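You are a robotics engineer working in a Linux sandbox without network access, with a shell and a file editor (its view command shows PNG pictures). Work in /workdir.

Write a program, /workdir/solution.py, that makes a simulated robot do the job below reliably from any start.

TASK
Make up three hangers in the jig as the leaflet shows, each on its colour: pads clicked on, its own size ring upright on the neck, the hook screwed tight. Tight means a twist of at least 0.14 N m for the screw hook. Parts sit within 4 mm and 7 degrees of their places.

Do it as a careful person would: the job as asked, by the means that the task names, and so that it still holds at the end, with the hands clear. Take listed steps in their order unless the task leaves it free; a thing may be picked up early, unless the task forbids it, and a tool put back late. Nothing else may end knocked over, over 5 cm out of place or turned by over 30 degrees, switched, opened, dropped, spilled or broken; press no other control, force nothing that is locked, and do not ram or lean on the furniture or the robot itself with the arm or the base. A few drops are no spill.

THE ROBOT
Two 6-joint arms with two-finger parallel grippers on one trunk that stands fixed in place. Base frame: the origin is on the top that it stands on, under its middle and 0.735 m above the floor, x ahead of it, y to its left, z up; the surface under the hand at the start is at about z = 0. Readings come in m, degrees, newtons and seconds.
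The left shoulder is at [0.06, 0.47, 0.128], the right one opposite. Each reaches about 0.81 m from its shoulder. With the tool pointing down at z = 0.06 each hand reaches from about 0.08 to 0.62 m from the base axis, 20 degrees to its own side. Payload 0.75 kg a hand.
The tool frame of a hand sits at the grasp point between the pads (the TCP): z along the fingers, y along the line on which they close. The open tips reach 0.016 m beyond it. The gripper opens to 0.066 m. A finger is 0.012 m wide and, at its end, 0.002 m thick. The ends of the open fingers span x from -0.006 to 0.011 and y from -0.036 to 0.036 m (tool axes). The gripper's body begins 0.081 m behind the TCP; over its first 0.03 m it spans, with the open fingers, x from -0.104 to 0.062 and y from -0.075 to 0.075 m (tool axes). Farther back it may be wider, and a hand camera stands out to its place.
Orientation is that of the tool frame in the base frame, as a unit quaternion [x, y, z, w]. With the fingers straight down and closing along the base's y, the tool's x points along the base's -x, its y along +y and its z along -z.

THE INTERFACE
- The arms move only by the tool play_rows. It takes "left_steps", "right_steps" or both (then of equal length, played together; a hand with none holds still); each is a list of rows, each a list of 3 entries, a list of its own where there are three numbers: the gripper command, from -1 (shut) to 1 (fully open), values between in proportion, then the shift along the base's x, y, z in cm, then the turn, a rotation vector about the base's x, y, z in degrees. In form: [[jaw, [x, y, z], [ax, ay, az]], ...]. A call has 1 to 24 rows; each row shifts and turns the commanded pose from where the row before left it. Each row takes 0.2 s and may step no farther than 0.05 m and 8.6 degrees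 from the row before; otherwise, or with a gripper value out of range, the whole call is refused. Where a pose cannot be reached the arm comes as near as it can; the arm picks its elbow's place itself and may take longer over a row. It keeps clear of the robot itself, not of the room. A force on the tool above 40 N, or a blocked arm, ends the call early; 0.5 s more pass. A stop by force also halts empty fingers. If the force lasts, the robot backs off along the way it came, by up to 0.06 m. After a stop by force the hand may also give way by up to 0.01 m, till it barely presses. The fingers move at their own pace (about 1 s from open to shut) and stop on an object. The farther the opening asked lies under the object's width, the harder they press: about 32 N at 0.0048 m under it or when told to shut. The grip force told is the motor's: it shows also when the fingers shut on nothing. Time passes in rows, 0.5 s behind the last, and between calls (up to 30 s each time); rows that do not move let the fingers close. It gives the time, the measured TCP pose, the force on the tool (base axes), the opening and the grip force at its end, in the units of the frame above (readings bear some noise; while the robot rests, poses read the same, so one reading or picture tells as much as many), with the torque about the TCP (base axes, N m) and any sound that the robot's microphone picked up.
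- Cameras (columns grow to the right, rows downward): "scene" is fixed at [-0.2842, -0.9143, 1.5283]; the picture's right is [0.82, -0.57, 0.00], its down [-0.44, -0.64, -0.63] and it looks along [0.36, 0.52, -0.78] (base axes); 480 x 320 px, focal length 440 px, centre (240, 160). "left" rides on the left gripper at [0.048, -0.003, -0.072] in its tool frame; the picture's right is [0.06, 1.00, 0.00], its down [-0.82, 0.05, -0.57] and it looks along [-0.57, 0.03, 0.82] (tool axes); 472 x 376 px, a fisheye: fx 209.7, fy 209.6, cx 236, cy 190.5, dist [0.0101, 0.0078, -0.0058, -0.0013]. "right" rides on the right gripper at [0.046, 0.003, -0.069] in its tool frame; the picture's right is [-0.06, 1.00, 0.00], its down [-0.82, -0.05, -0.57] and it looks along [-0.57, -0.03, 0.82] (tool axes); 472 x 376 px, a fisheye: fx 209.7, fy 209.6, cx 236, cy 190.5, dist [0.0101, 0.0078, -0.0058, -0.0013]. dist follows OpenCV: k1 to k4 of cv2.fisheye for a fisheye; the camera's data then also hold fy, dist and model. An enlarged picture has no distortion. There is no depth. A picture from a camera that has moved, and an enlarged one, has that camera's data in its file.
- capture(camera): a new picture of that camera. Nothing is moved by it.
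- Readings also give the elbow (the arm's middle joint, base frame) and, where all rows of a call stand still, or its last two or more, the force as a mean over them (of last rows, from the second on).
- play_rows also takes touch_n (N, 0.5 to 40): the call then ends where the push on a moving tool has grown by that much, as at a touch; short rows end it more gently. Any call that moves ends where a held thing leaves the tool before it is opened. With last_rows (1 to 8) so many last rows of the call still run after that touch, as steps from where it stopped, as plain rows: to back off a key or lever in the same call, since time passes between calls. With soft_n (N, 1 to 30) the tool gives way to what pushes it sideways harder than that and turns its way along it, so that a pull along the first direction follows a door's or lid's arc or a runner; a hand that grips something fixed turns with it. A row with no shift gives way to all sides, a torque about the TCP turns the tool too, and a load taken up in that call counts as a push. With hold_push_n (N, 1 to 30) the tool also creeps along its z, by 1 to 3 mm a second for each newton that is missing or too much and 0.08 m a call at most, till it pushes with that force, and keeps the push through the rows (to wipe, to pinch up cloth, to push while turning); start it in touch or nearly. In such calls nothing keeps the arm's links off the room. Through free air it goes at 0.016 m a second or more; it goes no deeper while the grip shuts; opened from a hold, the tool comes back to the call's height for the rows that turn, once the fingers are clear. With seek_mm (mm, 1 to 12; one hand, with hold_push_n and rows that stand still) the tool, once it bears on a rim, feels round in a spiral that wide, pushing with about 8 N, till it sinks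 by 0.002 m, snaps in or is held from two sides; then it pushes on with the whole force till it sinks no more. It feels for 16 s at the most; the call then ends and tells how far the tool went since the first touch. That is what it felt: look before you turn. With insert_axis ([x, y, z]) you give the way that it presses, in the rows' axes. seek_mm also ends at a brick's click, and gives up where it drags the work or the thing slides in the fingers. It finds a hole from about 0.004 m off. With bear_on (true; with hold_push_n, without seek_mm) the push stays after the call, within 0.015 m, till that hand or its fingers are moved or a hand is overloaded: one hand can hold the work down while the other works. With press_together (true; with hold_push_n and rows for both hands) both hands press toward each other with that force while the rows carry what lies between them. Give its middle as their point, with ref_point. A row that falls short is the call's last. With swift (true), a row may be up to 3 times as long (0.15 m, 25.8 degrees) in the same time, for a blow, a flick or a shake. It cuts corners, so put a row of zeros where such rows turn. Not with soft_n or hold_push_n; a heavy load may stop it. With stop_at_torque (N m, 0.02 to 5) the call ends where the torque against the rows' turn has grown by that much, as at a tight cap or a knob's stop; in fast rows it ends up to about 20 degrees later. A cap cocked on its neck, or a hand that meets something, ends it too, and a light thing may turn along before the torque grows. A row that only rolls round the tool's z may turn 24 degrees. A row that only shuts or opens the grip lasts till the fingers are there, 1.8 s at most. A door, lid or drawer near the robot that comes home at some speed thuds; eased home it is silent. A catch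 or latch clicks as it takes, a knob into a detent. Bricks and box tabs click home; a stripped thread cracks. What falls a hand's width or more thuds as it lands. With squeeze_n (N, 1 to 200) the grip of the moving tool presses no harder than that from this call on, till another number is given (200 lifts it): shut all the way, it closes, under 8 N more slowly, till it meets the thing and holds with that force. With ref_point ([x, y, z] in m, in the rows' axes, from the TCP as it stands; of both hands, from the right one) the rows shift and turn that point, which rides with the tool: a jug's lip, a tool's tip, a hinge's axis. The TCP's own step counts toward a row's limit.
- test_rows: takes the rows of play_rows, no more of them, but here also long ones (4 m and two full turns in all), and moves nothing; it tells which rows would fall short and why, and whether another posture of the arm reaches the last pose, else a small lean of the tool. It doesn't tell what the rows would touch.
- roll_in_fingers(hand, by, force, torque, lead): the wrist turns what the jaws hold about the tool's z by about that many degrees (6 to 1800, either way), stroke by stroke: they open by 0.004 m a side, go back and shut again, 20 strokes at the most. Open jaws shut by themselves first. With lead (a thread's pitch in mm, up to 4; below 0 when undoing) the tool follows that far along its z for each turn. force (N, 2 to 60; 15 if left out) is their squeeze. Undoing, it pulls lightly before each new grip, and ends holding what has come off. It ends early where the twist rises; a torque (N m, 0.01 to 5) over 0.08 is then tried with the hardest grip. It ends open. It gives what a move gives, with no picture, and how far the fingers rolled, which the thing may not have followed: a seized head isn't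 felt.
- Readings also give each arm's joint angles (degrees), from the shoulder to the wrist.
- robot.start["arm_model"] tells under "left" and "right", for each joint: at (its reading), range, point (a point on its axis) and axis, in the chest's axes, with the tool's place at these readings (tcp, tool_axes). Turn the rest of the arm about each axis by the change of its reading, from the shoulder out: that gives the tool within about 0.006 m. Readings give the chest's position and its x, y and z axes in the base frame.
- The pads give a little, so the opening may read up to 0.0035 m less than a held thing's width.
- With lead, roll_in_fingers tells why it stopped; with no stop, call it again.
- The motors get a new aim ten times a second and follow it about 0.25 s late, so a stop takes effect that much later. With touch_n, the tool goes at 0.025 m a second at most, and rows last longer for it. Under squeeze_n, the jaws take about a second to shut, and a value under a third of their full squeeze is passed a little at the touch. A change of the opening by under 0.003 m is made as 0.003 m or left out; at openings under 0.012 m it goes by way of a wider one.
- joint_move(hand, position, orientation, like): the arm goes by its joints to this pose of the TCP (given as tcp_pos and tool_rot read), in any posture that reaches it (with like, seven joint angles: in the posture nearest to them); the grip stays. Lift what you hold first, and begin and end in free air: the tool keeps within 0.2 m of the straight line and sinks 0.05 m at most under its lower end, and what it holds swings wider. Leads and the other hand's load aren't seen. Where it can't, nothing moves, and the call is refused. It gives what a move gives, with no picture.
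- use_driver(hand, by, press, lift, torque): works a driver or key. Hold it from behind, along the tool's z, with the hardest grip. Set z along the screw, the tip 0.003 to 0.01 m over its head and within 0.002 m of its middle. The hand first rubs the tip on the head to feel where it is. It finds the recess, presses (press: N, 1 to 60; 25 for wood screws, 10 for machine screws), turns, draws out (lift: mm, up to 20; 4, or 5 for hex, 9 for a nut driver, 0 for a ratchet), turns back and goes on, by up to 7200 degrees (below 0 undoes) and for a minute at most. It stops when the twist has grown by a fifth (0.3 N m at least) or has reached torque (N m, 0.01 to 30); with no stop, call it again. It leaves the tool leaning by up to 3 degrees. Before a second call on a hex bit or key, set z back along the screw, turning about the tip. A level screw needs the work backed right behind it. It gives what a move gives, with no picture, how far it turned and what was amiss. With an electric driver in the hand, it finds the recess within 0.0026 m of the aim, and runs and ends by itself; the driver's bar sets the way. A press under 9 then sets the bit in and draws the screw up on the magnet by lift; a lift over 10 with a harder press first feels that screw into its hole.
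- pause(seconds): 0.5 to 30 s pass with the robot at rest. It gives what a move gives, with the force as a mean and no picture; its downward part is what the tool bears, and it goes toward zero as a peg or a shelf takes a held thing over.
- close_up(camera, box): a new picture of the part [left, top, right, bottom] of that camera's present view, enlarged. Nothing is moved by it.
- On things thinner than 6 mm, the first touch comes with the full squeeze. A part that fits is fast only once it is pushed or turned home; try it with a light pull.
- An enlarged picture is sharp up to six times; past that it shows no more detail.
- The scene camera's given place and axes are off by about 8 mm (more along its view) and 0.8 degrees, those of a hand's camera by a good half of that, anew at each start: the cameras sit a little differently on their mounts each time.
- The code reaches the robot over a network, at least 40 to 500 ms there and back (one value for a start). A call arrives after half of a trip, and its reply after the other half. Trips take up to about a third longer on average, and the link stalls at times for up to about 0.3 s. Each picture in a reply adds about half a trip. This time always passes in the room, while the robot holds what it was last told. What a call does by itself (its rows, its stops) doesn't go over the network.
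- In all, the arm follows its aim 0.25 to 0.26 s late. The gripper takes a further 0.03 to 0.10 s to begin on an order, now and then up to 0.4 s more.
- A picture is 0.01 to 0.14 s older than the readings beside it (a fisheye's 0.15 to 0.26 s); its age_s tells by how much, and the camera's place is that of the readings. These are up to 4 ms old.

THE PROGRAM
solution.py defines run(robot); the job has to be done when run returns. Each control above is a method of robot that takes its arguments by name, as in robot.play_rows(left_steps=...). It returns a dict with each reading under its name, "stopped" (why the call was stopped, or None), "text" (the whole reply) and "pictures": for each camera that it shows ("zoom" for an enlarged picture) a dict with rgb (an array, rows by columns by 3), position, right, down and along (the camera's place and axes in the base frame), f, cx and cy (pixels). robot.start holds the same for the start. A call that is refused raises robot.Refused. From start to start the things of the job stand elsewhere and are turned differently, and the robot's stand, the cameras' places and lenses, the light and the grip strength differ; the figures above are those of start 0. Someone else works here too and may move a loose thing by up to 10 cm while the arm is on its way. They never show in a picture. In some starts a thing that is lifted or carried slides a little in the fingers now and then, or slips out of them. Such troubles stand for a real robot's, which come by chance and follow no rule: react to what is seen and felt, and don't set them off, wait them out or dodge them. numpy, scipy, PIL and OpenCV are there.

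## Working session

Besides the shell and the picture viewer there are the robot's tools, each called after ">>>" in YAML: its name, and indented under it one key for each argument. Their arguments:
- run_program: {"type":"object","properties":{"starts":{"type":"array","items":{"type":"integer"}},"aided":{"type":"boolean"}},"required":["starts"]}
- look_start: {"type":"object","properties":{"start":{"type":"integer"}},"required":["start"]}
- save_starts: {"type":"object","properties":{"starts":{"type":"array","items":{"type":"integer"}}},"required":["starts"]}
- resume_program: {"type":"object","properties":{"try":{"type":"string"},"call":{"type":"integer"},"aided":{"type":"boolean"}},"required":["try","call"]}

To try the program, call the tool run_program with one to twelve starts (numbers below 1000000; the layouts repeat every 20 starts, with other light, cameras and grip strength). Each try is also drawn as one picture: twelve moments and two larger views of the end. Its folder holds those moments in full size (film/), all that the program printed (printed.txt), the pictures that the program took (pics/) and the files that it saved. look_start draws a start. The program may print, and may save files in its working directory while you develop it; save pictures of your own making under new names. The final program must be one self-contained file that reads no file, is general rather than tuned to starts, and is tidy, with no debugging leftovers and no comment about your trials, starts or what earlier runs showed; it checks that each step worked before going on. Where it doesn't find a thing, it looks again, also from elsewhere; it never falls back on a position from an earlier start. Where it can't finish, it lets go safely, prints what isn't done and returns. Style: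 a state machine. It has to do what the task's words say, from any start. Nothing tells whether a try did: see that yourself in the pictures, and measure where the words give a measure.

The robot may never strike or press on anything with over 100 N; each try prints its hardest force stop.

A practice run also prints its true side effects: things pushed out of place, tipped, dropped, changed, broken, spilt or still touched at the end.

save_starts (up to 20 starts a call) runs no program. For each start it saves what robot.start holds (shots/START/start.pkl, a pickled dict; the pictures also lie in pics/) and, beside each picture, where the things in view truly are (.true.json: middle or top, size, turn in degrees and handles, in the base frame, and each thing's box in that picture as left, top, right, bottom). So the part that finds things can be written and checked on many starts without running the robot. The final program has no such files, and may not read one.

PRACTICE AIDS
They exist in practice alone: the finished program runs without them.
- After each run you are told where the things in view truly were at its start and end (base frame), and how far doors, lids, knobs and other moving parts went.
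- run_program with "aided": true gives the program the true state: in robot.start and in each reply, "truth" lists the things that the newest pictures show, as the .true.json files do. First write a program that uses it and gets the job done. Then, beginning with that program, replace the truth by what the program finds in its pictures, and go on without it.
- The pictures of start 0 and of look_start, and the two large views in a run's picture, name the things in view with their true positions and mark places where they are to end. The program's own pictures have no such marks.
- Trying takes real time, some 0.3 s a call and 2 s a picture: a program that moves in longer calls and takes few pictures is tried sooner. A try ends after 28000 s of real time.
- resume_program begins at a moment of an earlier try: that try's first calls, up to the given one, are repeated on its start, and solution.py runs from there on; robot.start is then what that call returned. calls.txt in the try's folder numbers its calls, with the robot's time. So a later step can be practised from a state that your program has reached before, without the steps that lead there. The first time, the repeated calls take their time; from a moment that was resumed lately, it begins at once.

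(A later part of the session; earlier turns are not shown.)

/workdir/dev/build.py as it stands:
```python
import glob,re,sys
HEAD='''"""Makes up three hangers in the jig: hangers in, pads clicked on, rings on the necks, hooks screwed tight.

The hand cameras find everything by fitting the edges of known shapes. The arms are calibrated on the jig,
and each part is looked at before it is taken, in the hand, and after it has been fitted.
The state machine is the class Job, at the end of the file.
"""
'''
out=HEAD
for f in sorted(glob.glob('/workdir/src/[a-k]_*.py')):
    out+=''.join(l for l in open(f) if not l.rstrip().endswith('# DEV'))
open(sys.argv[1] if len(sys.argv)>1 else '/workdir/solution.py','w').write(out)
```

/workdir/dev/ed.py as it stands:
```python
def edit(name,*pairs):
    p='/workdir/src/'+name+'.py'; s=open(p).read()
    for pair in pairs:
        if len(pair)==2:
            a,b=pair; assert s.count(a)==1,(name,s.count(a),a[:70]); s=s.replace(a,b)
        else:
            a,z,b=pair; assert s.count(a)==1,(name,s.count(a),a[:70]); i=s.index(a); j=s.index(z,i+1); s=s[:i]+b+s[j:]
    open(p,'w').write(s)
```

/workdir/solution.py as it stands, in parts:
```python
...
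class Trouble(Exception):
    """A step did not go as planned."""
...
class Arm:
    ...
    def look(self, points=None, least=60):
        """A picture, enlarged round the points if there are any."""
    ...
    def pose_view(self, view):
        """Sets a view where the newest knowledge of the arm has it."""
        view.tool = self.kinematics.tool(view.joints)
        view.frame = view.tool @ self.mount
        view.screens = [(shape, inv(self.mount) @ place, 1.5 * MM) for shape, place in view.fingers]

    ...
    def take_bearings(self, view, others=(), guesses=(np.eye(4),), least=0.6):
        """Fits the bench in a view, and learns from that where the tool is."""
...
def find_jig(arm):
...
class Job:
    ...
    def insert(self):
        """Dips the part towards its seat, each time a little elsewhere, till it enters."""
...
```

```bash
cd /workdir; head -8 src/c_models.py; head -8 src/d_parts.py; cat src/g_setup.py src/j_plan.py
```

```text
from b_vision import *  # DEV

BOARD = np.array([165.1, 420.5])
BOARD_TOP = 11.0
SOCKETS = [(115.4, -351.3), (115.4, -283.3), (115.4, -215.2)]
SOCKET_TOP = 24.7
RACK = [215.3, 277.6, 339.9]
PLATE_TOP = 31.0
from c_models import *  # DEV


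# ---------------------------------------------------------------------------------------------
# The parts. Each has z up as it sits in the finished hanger, and x along the hanger.
# ---------------------------------------------------------------------------------------------

NECK_TOP, COLLAR_TOP, PEG_AT, PEG_TOP, ARM_TOP = 88.2, 72.3, 114.0, 33.0, 26.0
from f_arm import *  # DEV


# ---------------------------------------------------------------------------------------------
# Finding the jig, and calibrating an arm on it
# ---------------------------------------------------------------------------------------------

def painted(rgb, colour):
    """Where a picture shows the paint of the parts of that colour."""
    r, g, b = np.moveaxis(rgb, -1, 0)
    total = r + g + b + 30
    if colour == YELLOW:
        return (g - b > 0.235 * total) & (r - g < 0.22 * total)
    if colour == RED:
        return (r - g > 0.26 * total) & (g - b < 0.1 * total)
    return b - r > 0.11 * total


def blobs(mask, least):
    """The pixels (column, row) of each patch of a mask."""
    count, labels, stats, _ = cv2.connectedComponentsWithStats(mask.astype(np.uint8))
    return [np.argwhere(labels == n)[:, ::-1] for n in range(1, count) if stats[n, cv2.CC_STAT_AREA] >= least]


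def guess_jig(view):
    """Poses of the jig that go with the red and blue patches in a view, the likeliest first."""
    rgb = cv2.GaussianBlur(view.rgb.astype(np.float32), (0, 0), 1)
    patches = {}
    for colour in (RED, BLUE):
        boxes = [cv2.minAreaRect(view.on_level(blob, PLATE_TOP * MM)[:, :2].astype(np.float32) / MM)
                 for blob in blobs(painted(rgb, colour), 120)]
        patches[colour] = [box for box in boxes if 25 < min(box[1]) < 60 and 50 < max(box[1]) < 120]
    guesses = []
    for red, blue in itertools.product(patches[RED], patches[BLUE]):
        way = np.subtract(blue[0], red[0])
        if abs(norm(way) - PITCH) < 25:
            whole = max(red, blue, key=lambda box: max(box[1]))
            yaw = heading(way) + wrap(whole[2] - heading(way), 90)
            place = pose((*np.multiply(whole[0], MM), 0), turn(Z * yaw)) @ pose(-X * PITCH * MM * (whole is blue))
            guesses.append((abs(norm(way) - PITCH), place))
    return [place for _, place in sorted(guesses, key=lambda guess: guess[0])]


def posture(arm, place, yaw=0.0, lean=0.0):
    """Joint angles for a pose in the robot's own frame; y and yaw count towards the arm's side."""
    side = np.sign(SHOULDERS[arm.side][1])
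    return solve(pose(np.multiply(place, (1, side, 1)) - SHOULDERS[arm.side], pointing(side * yaw, lean)))


def park(arm):
    return posture(arm, (0.27, 0.5, 0.27), 0, 0)


def calibrate_camera(arm):
    for place, yaw, lean in (((0.38, 0.40, 0.31), 10, 45), ((0.30, 0.50, 0.30), 40, 40), ((0.33, 0.3, 0.3), 0, 0)):
        arm.anchor()
        arm.follow([posture(arm, place, yaw, lean)], rest=2)
        if arm.find_mount():
            return
    raise Trouble(f"the {arm.side} camera does not show its fingers")


def find_jig(arm):
    tilts = [spin(axis * 4 * way) for axis in (Z, X, Y) for way in (1, -1)]
    for place, yaw in (((0.29, 0.09, 0.25), -10), ((0.24, 0.03, 0.25), -30), ((0.33, 0.25, 0.27), -45),
                       ((0.2, 0.15, 0.3), 0)):
        arm.follow([posture(arm, place, yaw)], rest=2)
        arm.kinematics = Kinematics(pose(SHOULDERS[arm.side]))
        view = arm.look()
        for jig in guess_jig(view):
            arm.kinematics = Kinematics(inv(jig) @ pose(SHOULDERS[arm.side]))
            arm.pose_view(view)
            pivots = [inv(view.tool) @ tilt @ view.tool for tilt in tilts]
            if arm.take_bearings(view, guesses=[np.eye(4), *pivots]):
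                return [view]
    raise Trouble("the jig is not in sight")


def calibrate_joints(arm):
    """Looks at the jig from different postures. Returns the views."""
    views = find_jig(arm)
    nods = [spin(axis * 3 * way) for axis in (Z, X, Y) for way in (1, -1)]
    for place, yaw, lean in (((0.34, 0.10, 0.22), -60, 10), ((0.36, 0.20, 0.21), -90, 30), ((0.3, 0.02, 0.21), 45, -20),
                             ((0.24, 0.12, 0.21), 0, 25), ((0.37, 0.13, 0.21), -150, 5), ((0.38, 0.05, 0.23), -20, 15)):
        arm.follow([posture(arm, place, yaw, lean)], rest=2)
        view = arm.look()
        if arm.take_bearings(view, guesses=[np.eye(4), *nods]):
            views.append(view)
    if len(views) < 4:
        raise Trouble(f"the {arm.side} arm could not be calibrated")
    for view in views:
        arm.pose_view(view)
    return views
from i_find import *  # DEV


# ---------------------------------------------------------------------------------------------
# Choosing an arm and a grip, and a place to set a part down where one grip will not do
# ---------------------------------------------------------------------------------------------

APPROACH = 0.035
REGRIP = 4.0
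REST_SPOTS = np.array([(-222, 0), (-222, -90), (-222, 90), (-60, -230), (40, -250), (-90, -330), (0, 240), (10, -350),
                       (-222, -200), (0, 330), (-225, 200), (-235, -300)]) * MM
ASLANT = spin(X * 30)
PROPS = [*(((-BOARD[0] - 10.6, y, 0), 90) for y in range(-330, 271, 30)),
         *(((end * 95.3, y, BOARD_TOP), end * 90) for end in (-1, 1) for y in RACK)]


def strain(arm, room, tools, width):
    """How ill each tool pose suits the arm for taking or leaving a thing that wide; inf where it cannot."""
    flat = tools.reshape(-1, 4, 4)
    costs = np.full(len(flat), np.inf)
    chosen = np.flatnonzero(flat[:, 2, 2] < -0.1)
    ways = np.stack([flat[chosen], backed(flat[chosen], APPROACH), lifted(flat[chosen], APPROACH)])
    joints = arm.kinematics.joints(ways)
    slack = leeway(joints).min(0)
    for first in range(0, len(chosen), 2000):
        batch = first + np.flatnonzero(slack[first:first + 2000] > 1)
        for way, margin, under in ((0, 1 * MM, 0), (1, 3 * MM, 2 * MM), (2, 3 * MM, 2 * MM)):
            batch = batch[arm.clear(room, joints[way, batch], width + 7 * MM, margin, under)]
        roomy = arm.clear(room, joints[0, batch], width + 14 * MM, 4 * MM, 0)
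        lean = np.degrees(np.arccos(-flat[chosen[batch], 2, 2].clip(-1, 1)))
        stretch = (62 - joints[:, batch, 2].min(0)).clip(0)
        costs[chosen[batch]] = ((lean / 35) ** 2 + 2 * ~roomy + 4 / (1 + slack[batch] / 2) + (stretch / 8) ** 2
                                + arm.wariness(joints[0, batch]))
    return costs.reshape(tools.shape[:-2])


def grip_costs(arms, room, kind, places):
    """The strain for each place of a part, each arm and each grip."""
    costs = np.empty((len(places), len(arms), len(kind.grips)))
    for (n, arm), width in itertools.product(enumerate(arms), np.unique(kind.widths)):
        chosen = kind.widths == width
        costs[:, n, chosen] = strain(arm, room, places[:, None] @ kind.grips[chosen], width)
    return costs


def aslant(places):
    return np.isclose(places[..., 2, 2], ASLANT[2, 2])


def propped_places(room, ground):
    """Poses of a pad on its side, in which the board's edge or the rack keeps it from rolling onto its dome."""
    places = [PAD_KIND.laid(turn(Z * yaw) @ turn(X * 90), np.multiply(spot, MM)) for spot, yaw in PROPS]
    return [place for place, points in ((place, put(place, PAD_KIND.points)) for place in places)
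            if (room.level(points, 0.012) == ground.level(points, 0.012)).all()]


def rest_places(room, ground, kind, spots=5):
    """Poses in which a part can be left on free and level spots. A pad may be left to tip onto its feet."""
    places = []
    for spot in REST_SPOTS:
        level = float(ground.level(spot))
        free = []
        for rest in kind.rests[:2] + [ASLANT] * (kind is PAD_KIND):
            span = 360 // len(kind.twins) if abs(rest[2, 2]) > 0.99 else 360
            for yaw in range(0, span, 30):
                place = kind.laid(turn(Z * yaw) @ rest[:3, :3], np.append(spot, level))
                points = put(place, kind.points)
                if room.level(points, 0.02).max() < level + MM and ground.level(points).min() > level - MM:
                    free.append(place)
        places += [free] * bool(free)
    return np.reshape(sum(places[:spots], propped_places(room, ground) if kind is PAD_KIND else []), (-1, 4, 4))


def ease(arms, room, part):
    """The least strain with which a part can be taken."""
    return (grip_costs(arms, room, part.kind, part.place[None]) + part.kind.costs).min()


class Move:
    """One part taken with one grip, to be left at a goal: its seat if final, else a place to rest.

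    frees is the part, if any, that is to be moved aside while this one is in the air.
    """

    def __init__(self, cost, part, arm, grip, goal, final):
        self.cost, self.part, self.arm, self.goal, self.final = cost, part, arm, goal, final
        self.grip, self.width = part.kind.grips[grip], part.kind.widths[grip]
        self.origin, self.unloadings, self.frees = part.place, 0, None


def plan_move(arms, scene, parts, goals=np.zeros((0, 4, 4))):
    """The best next move to bring one of the parts to one of the goals.

    Without goals, the part is only to be got out of the way. None if there is no move.
    A grip on bare wire will do to move a part aside, but is too unsteady for fitting it.
    """
    kind, room = parts[0].kind, scene.room(*parts)
    takes = np.array([grip_costs(arms, scene.room(part), kind, part.place[None])[0] for part in parts]) + kind.costs

    def with_twins(costs):
        return np.min([costs[..., alike] for alike in kind.alike], 0)

    def best(places, leaves, final):
        if not len(places):
            return Move(np.inf, parts[0], None, 0, None, final)
        totals = takes[:, None] + leaves
        part, place, arm, grip = np.unravel_index(np.argmin(totals), totals.shape)
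        return Move(totals.min(), parts[part], arms[arm], grip, places[place], final)

    leaves = with_twins(grip_costs(arms, room, kind, goals)) + np.where(kind.widths < 5 * MM, np.inf, 0)
    move = best(goals, leaves, True)
    if move.cost > takes.min() + REGRIP + 2 + leaves.min(initial=np.inf) or not np.isfinite(move.cost):
        rests = rest_places(scene.room(), scene.ground, kind)
        retakes = grip_costs(arms, room, kind, rests)
        stops = values = with_twins(retakes) + REGRIP * aslant(rests)[:, None, None]
        onward = leaves.min(0, initial=np.inf)
        for _ in range(3 * bool(len(goals))):
            values = stops + (retakes + kind.costs + onward).min((1, 2), keepdims=True) + REGRIP
            onward = np.minimum(onward, values.min(0, initial=np.inf))
        move = min(move, best(rests, values, False), key=lambda option: option.cost)
    return move if np.isfinite(move.cost) else None


def plan_lift(arms, scene, hanger, riders, part):
    """A move that takes a hanger out of the jig, so that the other hand can get at a part beside it."""
    costs = grip_costs(arms, scene.room(hanger), HANGER_KIND, hanger.place[None])[0] + HANGER_KIND.costs
    costs += [[ease([helper], scene.room(part, hanger, *riders), part)] for helper in arms[::-1]]
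    arm, grip = np.unravel_index(np.argmin(costs), costs.shape)
    move = Move(costs.min(), hanger, arms[arm], grip, hanger.place, True)
    move.frees = part
    return move


def crown(arm, room, hook):
    """The cost and the tool pose for turning a hook: the slot between the fingers over the top of its loop."""
    top = put(hook.place, Z * (LOOP_AT + LOOP_RADIUS) * MM)
    outward = unit((top - arm.kinematics.shoulder[:3, 3]) * (X + Y))
    for lean in range(0, 41, 2):
        along = turn(np.cross(outward, Z) * lean) @ -Z
        closing = unit(np.cross(along, hook.place[:3, 0]))
        tools = np.array([pose(top - along * 8 * MM, np.column_stack([np.cross(y, along), y, along]))
                          for y in (closing, -closing)])
        joints = arm.kinematics.joints(tools)
        first = np.argmin(np.where(joints[:, 5] < JOINT_LOW[5], np.inf, joints[:, 5]))
        stroke = np.linspace(joints[first], joints[first] * (1 - JOINT[5]) + JOINT[5] * JOINT_HIGH[5], 12)
        raised = arm.kinematics.joints(lifted(tools[first], APPROACH))
        if joints[first, 2] > 62 and leeway(raised) > -1 and arm.clear(room, stroke, 0.025, 2 * MM).all():
            return lean, tools[first]
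    return np.inf, None
```

```bash
cd /workdir/dev; grep -n "calibrate_joints\|find_jig" *.py ../src/*.py; cat > /tmp/e.py <<'E'
from ed import edit
edit('c_models',('''from b_vision import *  # DEV

BOARD =''','''from b_vision import *  # DEV


# ---------------------------------------------------------------------------------------------
# The bench, what stands round it, and the robot's fingers (sizes in mm)
# ---------------------------------------------------------------------------------------------

BOARD ='''))
edit('g_setup',
('''                return [view]
    raise Trouble("the jig is not in sight")''','''                return
    raise Trouble("the jig is not in sight")'''),
('''    """Looks at the jig from different postures. Returns the views."""
    views = find_jig(arm)
''','''    """Looks at the jig from different postures."""
    find_jig(arm)
    found = 0
'''),
('''        view = arm.look()
        if arm.take_bearings(view, guesses=[np.eye(4), *nods]):
            views.append(view)
    if len(views) < 4:
        raise Trouble(f"the {arm.side} arm could not be calibrated")
    for view in views:
        arm.pose_view(view)
    return views
''','''        found += arm.take_bearings(arm.look(), guesses=[np.eye(4), *nods])
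    if found < 3:
        raise Trouble(f"the {arm.side} arm could not be calibrated")
'''))
E
python3 - < /tmp/e.py; cd /workdir; python3 dev/build.py; python3 -c "
import ast;ast.parse(open('/workdir/solution.py').read())"; grep -n "DEV" solution.py; cp solution.py old/final_a.py; cd /tmp && python3 -c "
import sys; sys.path.insert(0,'/workdir'); import solution; print('ok')"
```

```text
boot.py:9:        a.views=calibrate_joints(a); a.follow([park(a)])
../src/g_setup.py:63:def find_jig(arm):
../src/g_setup.py:79:def calibrate_joints(arm):
../src/g_setup.py:81:    views = find_jig(arm)
../src/k_job.py:224:            calibrate_joints(arm)
ok
```

>>> run_program:
  starts: [100,101,102,103,104,105,106,107,108,109]

```text
start 100: the program ran to its end; ended at 1715 s after 1094 calls; force stops 0; side effects: none; picture: runs/056_start100/film.png
truly, at the start (base frame, m): yellow hanger middle [0.37, 0.367, 0.055], turned 0.0 degrees; yellow size ring middle [0.404, -0.148, 0.019], turned -45.0 degrees; red hanger middle [0.417, 0.445, 0.055], turned 3.0 degrees; red size ring middle [0.187, -0.049, 0.013], turned -85.0 degrees; blue hanger middle [0.37, 0.305, 0.055], turned 0.0 degrees; blue size ring middle [0.363, -0.339, 0.014], turned -43.0 degrees; screw hook middle [0.514, -0.002, 0.017], turned 138.0 degrees; shoulder pad middle [0.429, -0.205, 0.022], turned 100.0 degrees; shoulder pad middle [0.547, -0.182, 0.017], turned 72.0 degrees; screw hook middle [0.54, -0.325, 0.007], turned -13.0 degrees; shoulder pad middle [0.308, -0.177, 0.022], turned -169.0 degrees; shoulder pad middle [0.224, -0.117, 0.022], turned -175.0 degrees; screw hook middle [0.469, -0.295, 0.018], turned -110.0 degrees; shoulder pad middle [0.245, -0.299, 0.022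], turned 39.0 degrees; shoulder pad middle [0.196, 0.014, 0.019], turned 172.0 degrees; hanger jig middle [0.37, 0.09, 0.027], turned -90.0 degrees
truly, at the end (base frame, m): yellow hanger middle [0.291, 0.09, 0.075], turned -90.0 degrees; yellow size ring middle [0.29, 0.09, 0.111], turned -90.0 degrees; red hanger middle [0.371, 0.09, 0.075], turned 90.0 degrees; red size ring middle [0.371, 0.089, 0.111], turned 141.0 degrees; blue hanger middle [0.451, 0.091, 0.075], turned 90.0 degrees; blue size ring middle [0.452, 0.09, 0.111], turned 91.0 degrees; screw hook middle [0.451, 0.091, 0.15], turned 87.0 degrees; shoulder pad middle [0.451, -0.023, 0.059], turned 90.0 degrees; shoulder pad middle [0.291, -0.024, 0.059], turned 89.0 degrees; screw hook middle [0.291, 0.09, 0.15], turned 85.0 degrees; shoulder pad middle [0.291, 0.204, 0.059], turned 90.0 degrees; shoulder pad middle [0.371, 0.204, 0.059], turned 90.0 degrees; screw hook middle [0.371, 0.09, 0.15], turned 89.0 degrees; shoulder pad middle [0.371, -0.024, 0.059], turned -90.0 degrees; shoulder pad middle [0.452, 0.205, 0.059], turned -90.0 degrees; yellow rain smock middle [0.401, -0.585, 0.034], its own corners (two of the hem, then the upper outer ends) [[0.368, -0.594, 0.006], [0.352, -0.61, 0.007], [0.397, -0.695, 0.005], [0.321, -0.495, 0.005]], the middle of its top edge [0.539, -0.62, 0.005], 25% lying open
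All three hangers are made up.

start 101: the program ran to its end; ended at 1618 s after 1086 calls; force stops 0; side effects: none; picture: runs/056_start101/film.png
truly, at the start (base frame, m): yellow hanger middle [0.37, 0.317, 0.055], turned 0.0 degrees; yellow size ring middle [0.41, -0.17, 0.019], turned -126.0 degrees; red hanger middle [0.364, 0.457, 0.051], turned 163.0 degrees; red size ring middle [0.427, -0.371, 0.019], turned -71.0 degrees; blue hanger middle [0.37, 0.255, 0.055], turned 0.0 degrees; blue size ring middle [0.219, -0.064, 0.019], turned 66.0 degrees; screw hook middle [0.211, -0.117, 0.013], turned 31.0 degrees; shoulder pad middle [0.523, -0.111, 0.022], turned -3.0 degrees; shoulder pad middle [0.211, 0.008, 0.022], turned -146.0 degrees; screw hook middle [0.394, -0.221, 0.018], turned 9.0 degrees; shoulder pad middle [0.196, -0.365, 0.017], turned 78.0 degrees; shoulder pad middle [0.219, -0.232, 0.022], turned -127.0 degrees; screw hook middle [0.484, -0.366, 0.013], turned -141.0 degrees; shoulder pad middle [0.35, -0.302, 0.022], turned -40.0 degrees; shoulder pad middle [0.351, -0.378, 0.022], turned 102.0 degrees; yellow rain smock middle [0.401, -0.635, 0.034], its own corners (two of the hem, then the upper outer ends) [[0.368, -0.644, 0.006], [0.352, -0.66, 0.007], [0.397, -0.745, 0.005], [0.321, -0.545, 0.005]], the middle of its top edge [0.539, -0.67, 0.005], 25% lying open
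truly, at the end (base frame, m): yellow hanger middle [0.291, 0.04, 0.075], turned -90.0 degrees; yellow size ring middle [0.29, 0.04, 0.111], turned -137.0 degrees; red hanger middle [0.371, 0.039, 0.075], turned -90.0 degrees; red size ring middle [0.37, 0.039, 0.111], turned 39.0 degrees; blue hanger middle [0.451, 0.039, 0.075], turned 90.0 degrees; blue size ring middle [0.45, 0.039, 0.111], turned 38.0 degrees; screw hook middle [0.291, 0.04, 0.15], turned 90.0 degrees; shoulder pad middle [0.37, -0.075, 0.059], turned 90.0 degrees; shoulder pad middle [0.451, 0.153, 0.059], turned 90.0 degrees; screw hook middle [0.451, 0.039, 0.15], turned 86.0 degrees; shoulder pad middle [0.29, -0.074, 0.059], turned -90.0 degrees; shoulder pad middle [0.45, -0.075, 0.059], turned 90.0 degrees; screw hook middle [0.371, 0.039, 0.15], turned 90.0 degrees; shoulder pad middle [0.371, 0.153, 0.059], turned 90.0 degrees; shoulder pad middle [0.291, 0.154, 0.059], turned -90.0 degrees; yellow rain smock middle [0.401, -0.635, 0.034], its own corners (two of the hem, then the upper outer ends) [[0.368, -0.644, 0.006], [0.352, -0.66, 0.007], [0.397, -0.745, 0.005], [0.321, -0.545, 0.005]], the middle of its top edge [0.539, -0.67, 0.005], 25% lying open
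All three hangers are made up.

start 102: the program ran to its end; ended at 1666 s after 1151 calls; force stops 0; side effects: none; picture: runs/056_start102/film.png
truly, at the start (base frame, m): yellow hanger middle [0.37, 0.367, 0.055], turned 0.0 degrees; yellow size ring middle [0.267, -0.168, 0.019], turned -102.0 degrees; red hanger middle [0.364, 0.46, 0.055], turned -177.0 degrees; red size ring middle [0.194, -0.227, 0.013], turned 153.0 degrees; blue hanger middle [0.37, 0.305, 0.055], turned 0.0 degrees; blue size ring middle [0.363, -0.121, 0.019], turned 115.0 degrees; screw hook middle [0.496, -0.225, 0.018], turned -93.0 degrees; shoulder pad middle [0.308, -0.296, 0.022], turned 175.0 degrees; shoulder pad middle [0.522, 0.089, 0.022], turned -103.0 degrees; screw hook middle [0.421, -0.267, 0.018], turned -179.0 degrees; shoulder pad middle [0.196, -0.054, 0.019], turned -149.0 degrees; shoulder pad middle [0.299, -0.109, 0.022], turned 51.0 degrees; screw hook middle [0.478, -0.331, 0.012], turned -155.0 degrees; shoulder pad middle [0.216, -0.285, 0.022], turned 107.0 degrees; shoulder pad middle [0.196, -0.164, 0.017], turned 80.0 degrees; hanger jig middle [0.37, 0.09, 0.027], turned -90.0 degrees
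truly, at the end (base frame, m): yellow hanger middle [0.291, 0.091, 0.075], turned -90.0 degrees; yellow size ring middle [0.291, 0.09, 0.111], turned 179.0 degrees; red hanger middle [0.371, 0.09, 0.075], turned -90.0 degrees; red size ring middle [0.372, 0.09, 0.111], turned 57.0 degrees; blue hanger middle [0.451, 0.09, 0.075], turned 90.0 degrees; blue size ring middle [0.451, 0.09, 0.111], turned 67.0 degrees; screw hook middle [0.291, 0.091, 0.15], turned 90.0 degrees; shoulder pad middle [0.45, -0.024, 0.059], turned 90.0 degrees; shoulder pad middle [0.452, 0.204, 0.059], turned 90.0 degrees; screw hook middle [0.451, 0.09, 0.15], turned 87.0 degrees; shoulder pad middle [0.371, 0.204, 0.059], turned -90.0 degrees; shoulder pad middle [0.37, -0.024, 0.059], turned 90.0 degrees; screw hook middle [0.371, 0.09, 0.15], turned 88.0 degrees; shoulder pad middle [0.29, -0.023, 0.059], turned -90.0 degrees; shoulder pad middle [0.291, 0.205, 0.059], turned 90.0 degrees; yellow rain smock middle [0.401, -0.585, 0.034], its own corners (two of the hem, then the upper outer ends) [[0.368, -0.594, 0.006], [0.352, -0.61, 0.007], [0.397, -0.695, 0.005], [0.321, -0.495, 0.005]], the middle of its top edge [0.539, -0.62, 0.005], 25% lying open
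approach: the arm was stopped on its way
All three hangers are made up.

start 103: the program ran to its end; ended at 1601 s after 1121 calls; force stops 0; side effects: none; picture: runs/056_start103/film.png
truly, at the start (base frame, m): yellow hanger middle [0.37, 0.267, 0.055], turned 0.0 degrees; yellow size ring middle [0.353, -0.244, 0.019], turned 82.0 degrees; red hanger middle [0.355, 0.404, 0.051], turned -166.0 degrees; red size ring middle [0.187, -0.002, 0.013], turned -81.0 degrees; blue hanger middle [0.37, 0.205, 0.055], turned 0.0 degrees; blue size ring middle [0.446, -0.209, 0.019], turned -54.0 degrees; screw hook middle [0.233, -0.113, 0.018], turned -25.0 degrees; shoulder pad middle [0.206, -0.217, 0.022], turned 70.0 degrees; shoulder pad middle [0.545, -0.427, 0.017], turned -85.0 degrees; screw hook middle [0.456, -0.33, 0.018], turned -65.0 degrees; shoulder pad middle [0.251, -0.352, 0.022], turned -60.0 degrees; shoulder pad middle [0.396, -0.308, 0.022], turned 21.0 degrees; screw hook middle [0.516, -0.356, 0.018], turned 20.0 degrees; shoulder pad middle [0.252, -0.427, 0.022], turned -145.0 degrees; shoulder pad middle [0.391, -0.397, 0.022], turned 70.0 degrees; hanger jig middle [0.37, -0.01, 0.027], turned -90.0 degrees
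truly, at the end (base frame, m): yellow hanger middle [0.291, -0.008, 0.075], turned -90.0 degrees; yellow size ring middle [0.29, -0.008, 0.111], turned -71.0 degrees; red hanger middle [0.371, -0.008, 0.075], turned -90.0 degrees; red size ring middle [0.37, -0.009, 0.111], turned 137.0 degrees; blue hanger middle [0.451, -0.008, 0.075], turned -90.0 degrees; blue size ring middle [0.45, -0.008, 0.111], turned -113.0 degrees; screw hook middle [0.291, -0.008, 0.15], turned 91.0 degrees; shoulder pad middle [0.29, -0.122, 0.059], turned -91.0 degrees; screw hook middle [0.371, -0.008, 0.15], turned 90.0 degrees; shoulder pad middle [0.291, 0.106, 0.059], turned 90.0 degrees; shoulder pad middle [0.451, 0.106, 0.059], turned 90.0 degrees; screw hook middle [0.451, -0.008, 0.15], turned 89.0 degrees; shoulder pad middle [0.37, -0.122, 0.059], turned 90.0 degrees; shoulder pad middle [0.371, 0.106, 0.059], turned -90.0 degrees; yellow rain smock middle [0.401, -0.685, 0.034], its own corners (two of the hem, then the upper outer ends) [[0.368, -0.694, 0.006], [0.352, -0.71, 0.007], [0.397, -0.795, 0.005], [0.321, -0.595, 0.005]], the middle of its top edge [0.539, -0.72, 0.005], 25% lying open; smock tub middle [0.4, -0.7, 0.035], turned -90.0 degrees
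grasp: the hook is not in the fingers
All three hangers are made up.

start 104: the program ran to its end; ended at 2077 s after 1103 calls; force stops 0; side effects: none; picture: runs/056_start104/film.png
truly, at the start (base frame, m): yellow hanger middle [0.37, 0.367, 0.055], turned 0.0 degrees; yellow size ring middle [0.187, -0.194, 0.013], turned 91.0 degrees; red hanger middle [0.328, 0.509, 0.051], turned -149.0 degrees; red size ring middle [0.548, -0.216, 0.008], turned 162.0 degrees; blue hanger middle [0.37, 0.305, 0.055], turned 0.0 degrees; blue size ring middle [0.321, -0.246, 0.019], turned 100.0 degrees; screw hook middle [0.201, -0.045, 0.012], turned 163.0 degrees; shoulder pad middle [0.447, -0.131, 0.022], turned -52.0 degrees; shoulder pad middle [0.361, -0.136, 0.022], turned -18.0 degrees; screw hook middle [0.507, -0.334, 0.014], turned -57.0 degrees; shoulder pad middle [0.393, -0.319, 0.022], turned -51.0 degrees; shoulder pad middle [0.274, -0.12, 0.022], turned -94.0 degrees; screw hook middle [0.427, -0.247, 0.018], turned 169.0 degrees; shoulder pad middle [0.241, -0.286, 0.022], turned 73.0 degrees; shoulder pad middle [0.318, -0.339, 0.017], turned 30.0 degrees; hanger jig middle [0.37, 0.09, 0.027], turned -90.0 degrees
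truly, at the end (base frame, m): yellow hanger middle [0.291, 0.091, 0.075], turned -90.0 degrees; yellow size ring middle [0.29, 0.091, 0.111], turned -94.0 degrees; red hanger middle [0.371, 0.092, 0.075], turned -90.0 degrees; red size ring middle [0.371, 0.092, 0.111], turned -142.0 degrees; blue hanger middle [0.451, 0.09, 0.075], turned 90.0 degrees; blue size ring middle [0.452, 0.089, 0.111], turned 36.0 degrees; screw hook middle [0.291, 0.091, 0.15], turned 91.0 degrees; shoulder pad middle [0.371, -0.022, 0.059], turned 90.0 degrees; shoulder pad middle [0.372, 0.206, 0.059], turned 90.0 degrees; screw hook middle [0.371, 0.092, 0.15], turned 48.0 degrees; shoulder pad middle [0.292, 0.205, 0.059], turned -90.0 degrees; shoulder pad middle [0.452, 0.204, 0.059], turned -90.0 degrees; screw hook middle [0.451, 0.09, 0.15], turned 39.0 degrees; shoulder pad middle [0.451, -0.024, 0.059], turned -90.0 degrees; shoulder pad middle [0.291, -0.023, 0.059], turned -91.0 degrees; yellow rain smock middle [0.401, -0.585, 0.034], its own corners (two of the hem, then the upper outer ends) [[0.368, -0.594, 0.006], [0.352, -0.61, 0.007], [0.397, -0.695, 0.005], [0.321, -0.494, 0.005]], the middle of its top edge [0.539, -0.62, 0.005], 25% lying open
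grasp: the hook is not in the fingers
All three hangers are made up.

start 105: the program ran to its end; ended at 1679 s after 1276 calls; force stops 0; side effects: none; picture: runs/056_start105/film.png
truly, at the start (base frame, m): yellow hanger middle [0.37, 0.317, 0.055], turned 0.0 degrees; yellow size ring middle [0.244, -0.389, 0.014], turned -123.0 degrees; red hanger middle [0.455, 0.374, 0.054], turned 1.0 degrees; red size ring middle [0.311, -0.339, 0.019], turned 151.0 degrees; blue hanger middle [0.37, 0.255, 0.055], turned 0.0 degrees; blue size ring middle [0.351, -0.158, 0.019], turned -140.0 degrees; screw hook middle [0.533, -0.111, 0.012], turned -34.0 degrees; shoulder pad middle [0.263, -0.222, 0.022], turned 71.0 degrees; shoulder pad middle [0.192, -0.205, 0.017], turned -85.0 degrees; screw hook middle [0.52, -0.309, 0.017], turned 31.0 degrees; shoulder pad middle [0.188, -0.347, 0.016], turned 94.0 degrees; shoulder pad middle [0.364, -0.242, 0.022], turned 122.0 degrees; screw hook middle [0.508, -0.369, 0.014], turned 34.0 degrees; shoulder pad middle [0.327, -0.401, 0.016], turned -170.0 degrees; shoulder pad middle [0.438, -0.386, 0.017], turned 13.0 degrees; hanger jig middle [0.37, 0.04, 0.027], turned -90.0 degrees
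truly, at the end (base frame, m): yellow hanger middle [0.29, 0.04, 0.075], turned -90.0 degrees; yellow size ring middle [0.29, 0.041, 0.111], turned 118.0 degrees; red hanger middle [0.371, 0.041, 0.075], turned -90.0 degrees; red size ring middle [0.37, 0.041, 0.111], turned -4.0 degrees; blue hanger middle [0.451, 0.039, 0.075], turned 90.0 degrees; blue size ring middle [0.451, 0.04, 0.111], turned 145.0 degrees; screw hook middle [0.29, 0.04, 0.156], turned 88.0 degrees; shoulder pad middle [0.371, 0.155, 0.059], turned -90.0 degrees; shoulder pad middle [0.291, 0.154, 0.059], turned 90.0 degrees; screw hook middle [0.371, 0.041, 0.15], turned 90.0 degrees; shoulder pad middle [0.37, -0.073, 0.059], turned -90.0 degrees; shoulder pad middle [0.451, 0.153, 0.059], turned -90.0 degrees; screw hook middle [0.451, 0.039, 0.15], turned 89.0 degrees; shoulder pad middle [0.29, -0.074, 0.059], turned 89.0 degrees; shoulder pad middle [0.45, -0.075, 0.059], turned -90.0 degrees; hanger jig middle [0.371, 0.04, 0.027], turned -90.0 degrees
screw: there is no clear way
review: there is no clear way
review: there is no clear way
review: there is no clear way
review: there is no clear way
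review: there is no clear way
review: there is no clear way
review: there is no clear way
review: there is no clear way
review: there is no clear way
review: there is no clear way
review: there is no clear way
review: there is no clear way
review: there is no clear way
review: there is no clear way
screw: there is no clear way
screw: there is no clear way
screw: there is no clear way
screw: there is no clear way
screw: there is no clear way
screw: there is no clear way
screw: there is no clear way
screw: there is no clear way
screw: there is no clear way
screw: there is no clear way
screw: there is no clear way
screw: there is no clear way
review: there is no clear way
review: there is no clear way
review: there is no clear way
review: there is no clear way
review: there is no clear way
review: there is no clear way
review: there is no clear way
review: there is no clear way
review: there is no clear way
review: there is no clear way
review: there is no clear way
review: there is no clear way
review: there is no clear way
finish: there is no clear way
Not done: hook of the yellow hanger

start 106: the program ran to its end; ended at 1465 s after 1104 calls; force stops 0; side effects: none; picture: runs/056_start106/film.png
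truly, at the start (base frame, m): yellow hanger middle [0.37, 0.317, 0.055], turned 0.0 degrees; yellow size ring middle [0.507, -0.236, 0.019], turned -30.0 degrees; red hanger middle [0.421, 0.43, 0.055], turned 9.0 degrees; red size ring middle [0.209, -0.093, 0.019], turned 164.0 degrees; blue hanger middle [0.37, 0.255, 0.055], turned 0.0 degrees; blue size ring middle [0.383, -0.146, 0.019], turned 138.0 degrees; screw hook middle [0.19, -0.163, 0.013], turned -114.0 degrees; shoulder pad middle [0.302, -0.267, 0.022], turned -76.0 degrees; shoulder pad middle [0.213, 0.037, 0.022], turned -109.0 degrees; screw hook middle [0.477, -0.375, 0.013], turned 148.0 degrees; shoulder pad middle [0.394, -0.222, 0.022], turned -174.0 degrees; shoulder pad middle [0.359, -0.385, 0.017], turned 178.0 degrees; screw hook middle [0.43, -0.159, 0.018], turned 110.0 degrees; shoulder pad middle [0.239, -0.244, 0.022], turned 39.0 degrees; shoulder pad middle [0.219, -0.387, 0.02], turned -143.0 degrees; hanger jig middle [0.37, 0.04, 0.027], turned -90.0 degrees
truly, at the end (base frame, m): yellow hanger middle [0.29, 0.041, 0.075], turned -90.0 degrees; yellow size ring middle [0.291, 0.041, 0.111], turned 21.0 degrees; red hanger middle [0.371, 0.04, 0.075], turned 90.0 degrees; red size ring middle [0.371, 0.04, 0.111], turned -158.0 degrees; blue hanger middle [0.451, 0.039, 0.075], turned 90.0 degrees; blue size ring middle [0.45, 0.039, 0.111], turned 104.0 degrees; screw hook middle [0.371, 0.04, 0.15], turned 90.0 degrees; shoulder pad middle [0.291, 0.155, 0.059], turned -90.0 degrees; shoulder pad middle [0.451, 0.153, 0.059], turned 90.0 degrees; screw hook middle [0.451, 0.039, 0.15], turned 88.0 degrees; shoulder pad middle [0.371, 0.154, 0.059], turned -90.0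 degrees; shoulder pad middle [0.29, -0.073, 0.059], turned -90.0 degrees; screw hook middle [0.29, 0.041, 0.156], turned 89.0 degrees; shoulder pad middle [0.45, -0.075, 0.059], turned -90.0 degrees; shoulder pad middle [0.37, -0.074, 0.059], turned 90.0 degrees; hanger jig middle [0.371, 0.04, 0.027], turned -90.0 degrees
screw: there is no clear way
review: there is no clear way
review: there is no clear way
review: there is no clear way
review: there is no clear way
review: there is no clear way
review: there is no clear way
review: there is no clear way
review: there is no clear way
review: there is no clear way
review: there is no clear way
review: there is no clear way
review: there is no clear way
review: there is no clear way
review: there is no clear way
screw: there is no clear way
screw: there is no clear way
screw: there is no clear way
screw: there is no clear way
screw: there is no clear way
screw: there is no clear way
screw: there is no clear way
screw: there is no clear way
screw: there is no clear way
screw: there is no clear way
screw: there is no clear way
screw: there is no clear way
review: there is no clear way
review: there is no clear way
review: there is no clear way
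review: there is no clear way
review: there is no clear way
review: there is no clear way
review: there is no clear way
review: there is no clear way
review: there is no clear way
review: there is no clear way
review: there is no clear way
review: there is no clear way
review: there is no clear way
finish: there is no clear way
Not done: hook of the yellow hanger

start 107: the program ran to its end; ended at 1849 s after 1073 calls; force stops 0; side effects: none; picture: runs/056_start107/film.png
truly, at the start (base frame, m): yellow hanger middle [0.37, 0.267, 0.055], turned 0.0 degrees; yellow size ring middle [0.401, -0.389, 0.019], turned -132.0 degrees; red hanger middle [0.382, 0.401, 0.051], turned 166.0 degrees; red size ring middle [0.206, -0.256, 0.019], turned 67.0 degrees; blue hanger middle [0.37, 0.205, 0.055], turned 0.0 degrees; blue size ring middle [0.427, -0.339, 0.019], turned -108.0 degrees; screw hook middle [0.549, -0.367, 0.012], turned -68.0 degrees; shoulder pad middle [0.212, -0.331, 0.022], turned -5.0 degrees; shoulder pad middle [0.269, -0.292, 0.022], turned -89.0 degrees; screw hook middle [0.314, -0.205, 0.018], turned 131.0 degrees; shoulder pad middle [0.216, -0.143, 0.022], turned -22.0 degrees; shoulder pad middle [0.536, -0.438, 0.017], turned 117.0 degrees; screw hook middle [0.454, -0.19, 0.018], turned -88.0 degrees; shoulder pad middle [0.24, -0.44, 0.017], turned -152.0 degrees; shoulder pad middle [0.414, -0.252, 0.022], turned 159.0 degrees; hanger jig middle [0.37, -0.01, 0.027], turned -90.0 degrees
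truly, at the end (base frame, m): yellow hanger middle [0.291, -0.008, 0.075], turned -90.0 degrees; yellow size ring middle [0.29, -0.008, 0.111], turned 15.0 degrees; red hanger middle [0.371, -0.008, 0.075], turned -90.0 degrees; red size ring middle [0.37, -0.008, 0.111], turned -158.0 degrees; blue hanger middle [0.451, -0.008, 0.075], turned 90.0 degrees; blue size ring middle [0.451, -0.008, 0.111], turned -179.0 degrees; screw hook middle [0.451, -0.008, 0.15], turned 89.0 degrees; shoulder pad middle [0.37, -0.122, 0.059], turned -90.0 degrees; shoulder pad middle [0.451, -0.122, 0.059], turned 90.0 degrees; screw hook middle [0.291, -0.008, 0.15], turned 90.0 degrees; shoulder pad middle [0.371, 0.106, 0.059], turned -90.0 degrees; shoulder pad middle [0.291, 0.106, 0.059], turned -90.0 degrees; screw hook middle [0.371, -0.008, 0.15], turned 89.0 degrees; shoulder pad middle [0.29, -0.122, 0.059], turned -91.0 degrees; shoulder pad middle [0.451, 0.106, 0.059], turned -90.0 degrees; yellow rain smock middle [0.401, -0.685, 0.034], its own corners (two of the hem, then the upper outer ends) [[0.368, -0.694, 0.006], [0.352, -0.71, 0.007], [0.397, -0.795, 0.005], [0.321, -0.594, 0.005]], the middle of its top edge [0.539, -0.72, 0.005], 25% lying open
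All three hangers are made up.

start 108: the program ran to its end; ended at 1711 s after 1072 calls; force stops 0; side effects: none; picture: runs/056_start108/film.png
truly, at the start (base frame, m): yellow hanger middle [0.37, 0.367, 0.055], turned 0.0 degrees; yellow size ring middle [0.296, -0.327, 0.019], turned -29.0 degrees; red hanger middle [0.37, 0.429, 0.055], turned 0.0 degrees; red size ring middle [0.201, -0.331, 0.014], turned -39.0 degrees; blue hanger middle [0.37, 0.305, 0.055], turned 0.0 degrees; blue size ring middle [0.543, -0.205, 0.014], turned -63.0 degrees; screw hook middle [0.521, 0.055, 0.013], turned -115.0 degrees; shoulder pad middle [0.215, 0.153, 0.022], turned 79.0 degrees; shoulder pad middle [0.358, -0.345, 0.017], turned -146.0 degrees; screw hook middle [0.373, -0.255, 0.018], turned -117.0 degrees; shoulder pad middle [0.434, -0.344, 0.017], turned 168.0 degrees; shoulder pad middle [0.188, -0.015, 0.017], turned 63.0 degrees; screw hook middle [0.506, -0.288, 0.018], turned -45.0 degrees; shoulder pad middle [0.314, -0.262, 0.022], turned -37.0 degrees; shoulder pad middle [0.196, -0.245, 0.018], turned 171.0 degrees; hanger jig middle [0.37, 0.09, 0.027], turned -90.0 degrees
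truly, at the end (base frame, m): yellow hanger middle [0.291, 0.09, 0.075], turned -90.0 degrees; yellow size ring middle [0.291, 0.089, 0.111], turned -93.0 degrees; red hanger middle [0.371, 0.091, 0.075], turned 90.0 degrees; red size ring middle [0.37, 0.091, 0.111], turned 132.0 degrees; blue hanger middle [0.451, 0.091, 0.075], turned 90.0 degrees; blue size ring middle [0.451, 0.091, 0.111], turned -63.0 degrees; screw hook middle [0.451, 0.091, 0.15], turned 89.0 degrees; shoulder pad middle [0.451, 0.205, 0.059], turned -90.0 degrees; shoulder pad middle [0.45, -0.023, 0.059], turned 90.0 degrees; screw hook middle [0.291, 0.09, 0.15], turned 90.0 degrees; shoulder pad middle [0.29, -0.024, 0.059], turned -90.0 degrees; shoulder pad middle [0.371, 0.205, 0.059], turned 90.0 degrees; screw hook middle [0.371, 0.091, 0.15], turned 90.0 degrees; shoulder pad middle [0.291, 0.204, 0.059], turned -90.0 degrees; shoulder pad middle [0.371, -0.023, 0.059], turned 90.0 degrees; yellow rain smock middle [0.401, -0.585, 0.034], its own corners (two of the hem, then the upper outer ends) [[0.368, -0.594, 0.006], [0.352, -0.61, 0.007], [0.397, -0.695, 0.005], [0.321, -0.495, 0.005]], the middle of its top edge [0.539, -0.62, 0.005], 25% lying open
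carry: the arm was stopped on its way
All three hangers are made up.

start 109: the program ran to its end; ended at 2546 s after 1400 calls; force stops 0; side effects: none; picture: runs/056_start109/film.png
truly, at the start (base frame, m): yellow hanger middle [0.47, 0.4, 0.051], turned 177.0 degrees; yellow size ring middle [0.547, -0.246, 0.013], turned 8.0 degrees; red hanger middle [0.421, 0.513, 0.051], turned 22.0 degrees; red size ring middle [0.218, -0.182, 0.019], turned -38.0 degrees; blue hanger middle [0.37, 0.305, 0.055], turned 0.0 degrees; blue size ring middle [0.427, -0.171, 0.019], turned 149.0 degrees; screw hook middle [0.554, -0.336, 0.011], turned -147.0 degrees; shoulder pad middle [0.293, -0.158, 0.022], turned 145.0 degrees; shoulder pad middle [0.513, -0.173, 0.022], turned -37.0 degrees; screw hook middle [0.523, -0.036, 0.018], turned 86.0 degrees; shoulder pad middle [0.381, -0.274, 0.022], turned -142.0 degrees; shoulder pad middle [0.251, -0.355, 0.011], turned -7.0 degrees; screw hook middle [0.469, -0.333, 0.014], turned 65.0 degrees; shoulder pad middle [0.313, -0.343, 0.017], turned 74.0 degrees; shoulder pad middle [0.314, -0.237, 0.022], turned 25.0 degrees; hanger jig middle [0.37, 0.09, 0.027], turned -90.0 degrees
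truly, at the end (base frame, m): yellow hanger middle [0.291, 0.09, 0.075], turned 90.0 degrees; yellow size ring middle [0.291, 0.09, 0.111], turned 69.0 degrees; red hanger middle [0.371, 0.091, 0.075], turned -90.0 degrees; red size ring middle [0.371, 0.09, 0.111], turned -94.0 degrees; blue hanger middle [0.451, 0.09, 0.075], turned 90.0 degrees; blue size ring middle [0.451, 0.089, 0.111], turned -125.0 degrees; screw hook middle [0.371, 0.091, 0.15], turned 90.0 degrees; shoulder pad middle [0.452, 0.204, 0.059], turned 90.0 degrees; shoulder pad middle [0.37, -0.023, 0.059], turned 90.0 degrees; screw hook middle [0.291, 0.09, 0.15], turned 89.0 degrees; shoulder pad middle [0.372, 0.205, 0.059], turned 90.0 degrees; shoulder pad middle [0.29, -0.024, 0.059], turned -91.0 degrees; screw hook middle [0.451, 0.09, 0.15], turned 87.0 degrees; shoulder pad middle [0.45, -0.024, 0.059], turned -90.0 degrees; shoulder pad middle [0.292, 0.204, 0.059], turned -90.0 degrees; yellow rain smock middle [0.401, -0.585, 0.034], its own corners (two of the hem, then the upper outer ends) [[0.368, -0.594, 0.006], [0.352, -0.61, 0.007], [0.397, -0.695, 0.005], [0.321, -0.495, 0.005]], the middle of its top edge [0.539, -0.62, 0.005], 25% lying open
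carry: the grip does not suit the goal
All three hangers are made up.
```

```bash
cd /workdir; ls runs/056_start105; tail -25 runs/056_start105/calls.txt | cut -c1-260; echo; tail -12 runs/056_start106/calls.txt | cut -c1-260; cmp solution.py old/final_a.py && echo same
```

```text
calls.txt
film
film.png
pics
printed.txt
solution.py
1251 1656.4 s joint_move
1252 1657.8 s play_rows
1253 1658.5 s play_rows
1254 1659.3 s play_rows
1255 1660.1 s play_rows
1256 1661.0 s joint_move
1257 1662.2 s play_rows
1258 1663.0 s play_rows
1259 1663.8 s play_rows
1260 1664.6 s play_rows
1261 1665.5 s joint_move
1262 1666.6 s play_rows
1263 1667.4 s play_rows
1264 1668.2 s play_rows
1265 1669.0 s play_rows
1266 1669.9 s joint_move
1267 1671.4 s play_rows
1268 1672.4 s play_rows
1269 1673.2 s play_rows
1270 1674.0 s play_rows
1271 1674.9 s joint_move
1272 1676.5 s play_rows
1273 1677.3 s play_rows
1274 1678.1 s play_rows
1275 1678.9 s joint_move

1093 1451.8 s joint_move
1094 1453.3 s play_rows
1095 1454.2 s joint_move
1096 1455.7 s play_rows
1097 1456.5 s joint_move
1098 1458.1 s play_rows
1099 1458.9 s joint_move
1100 1460.5 s play_rows
1101 1461.3 s joint_move
1102 1462.8 s play_rows
1103 1463.7 s joint_move
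1104 1464.9 s joint_move
same
```

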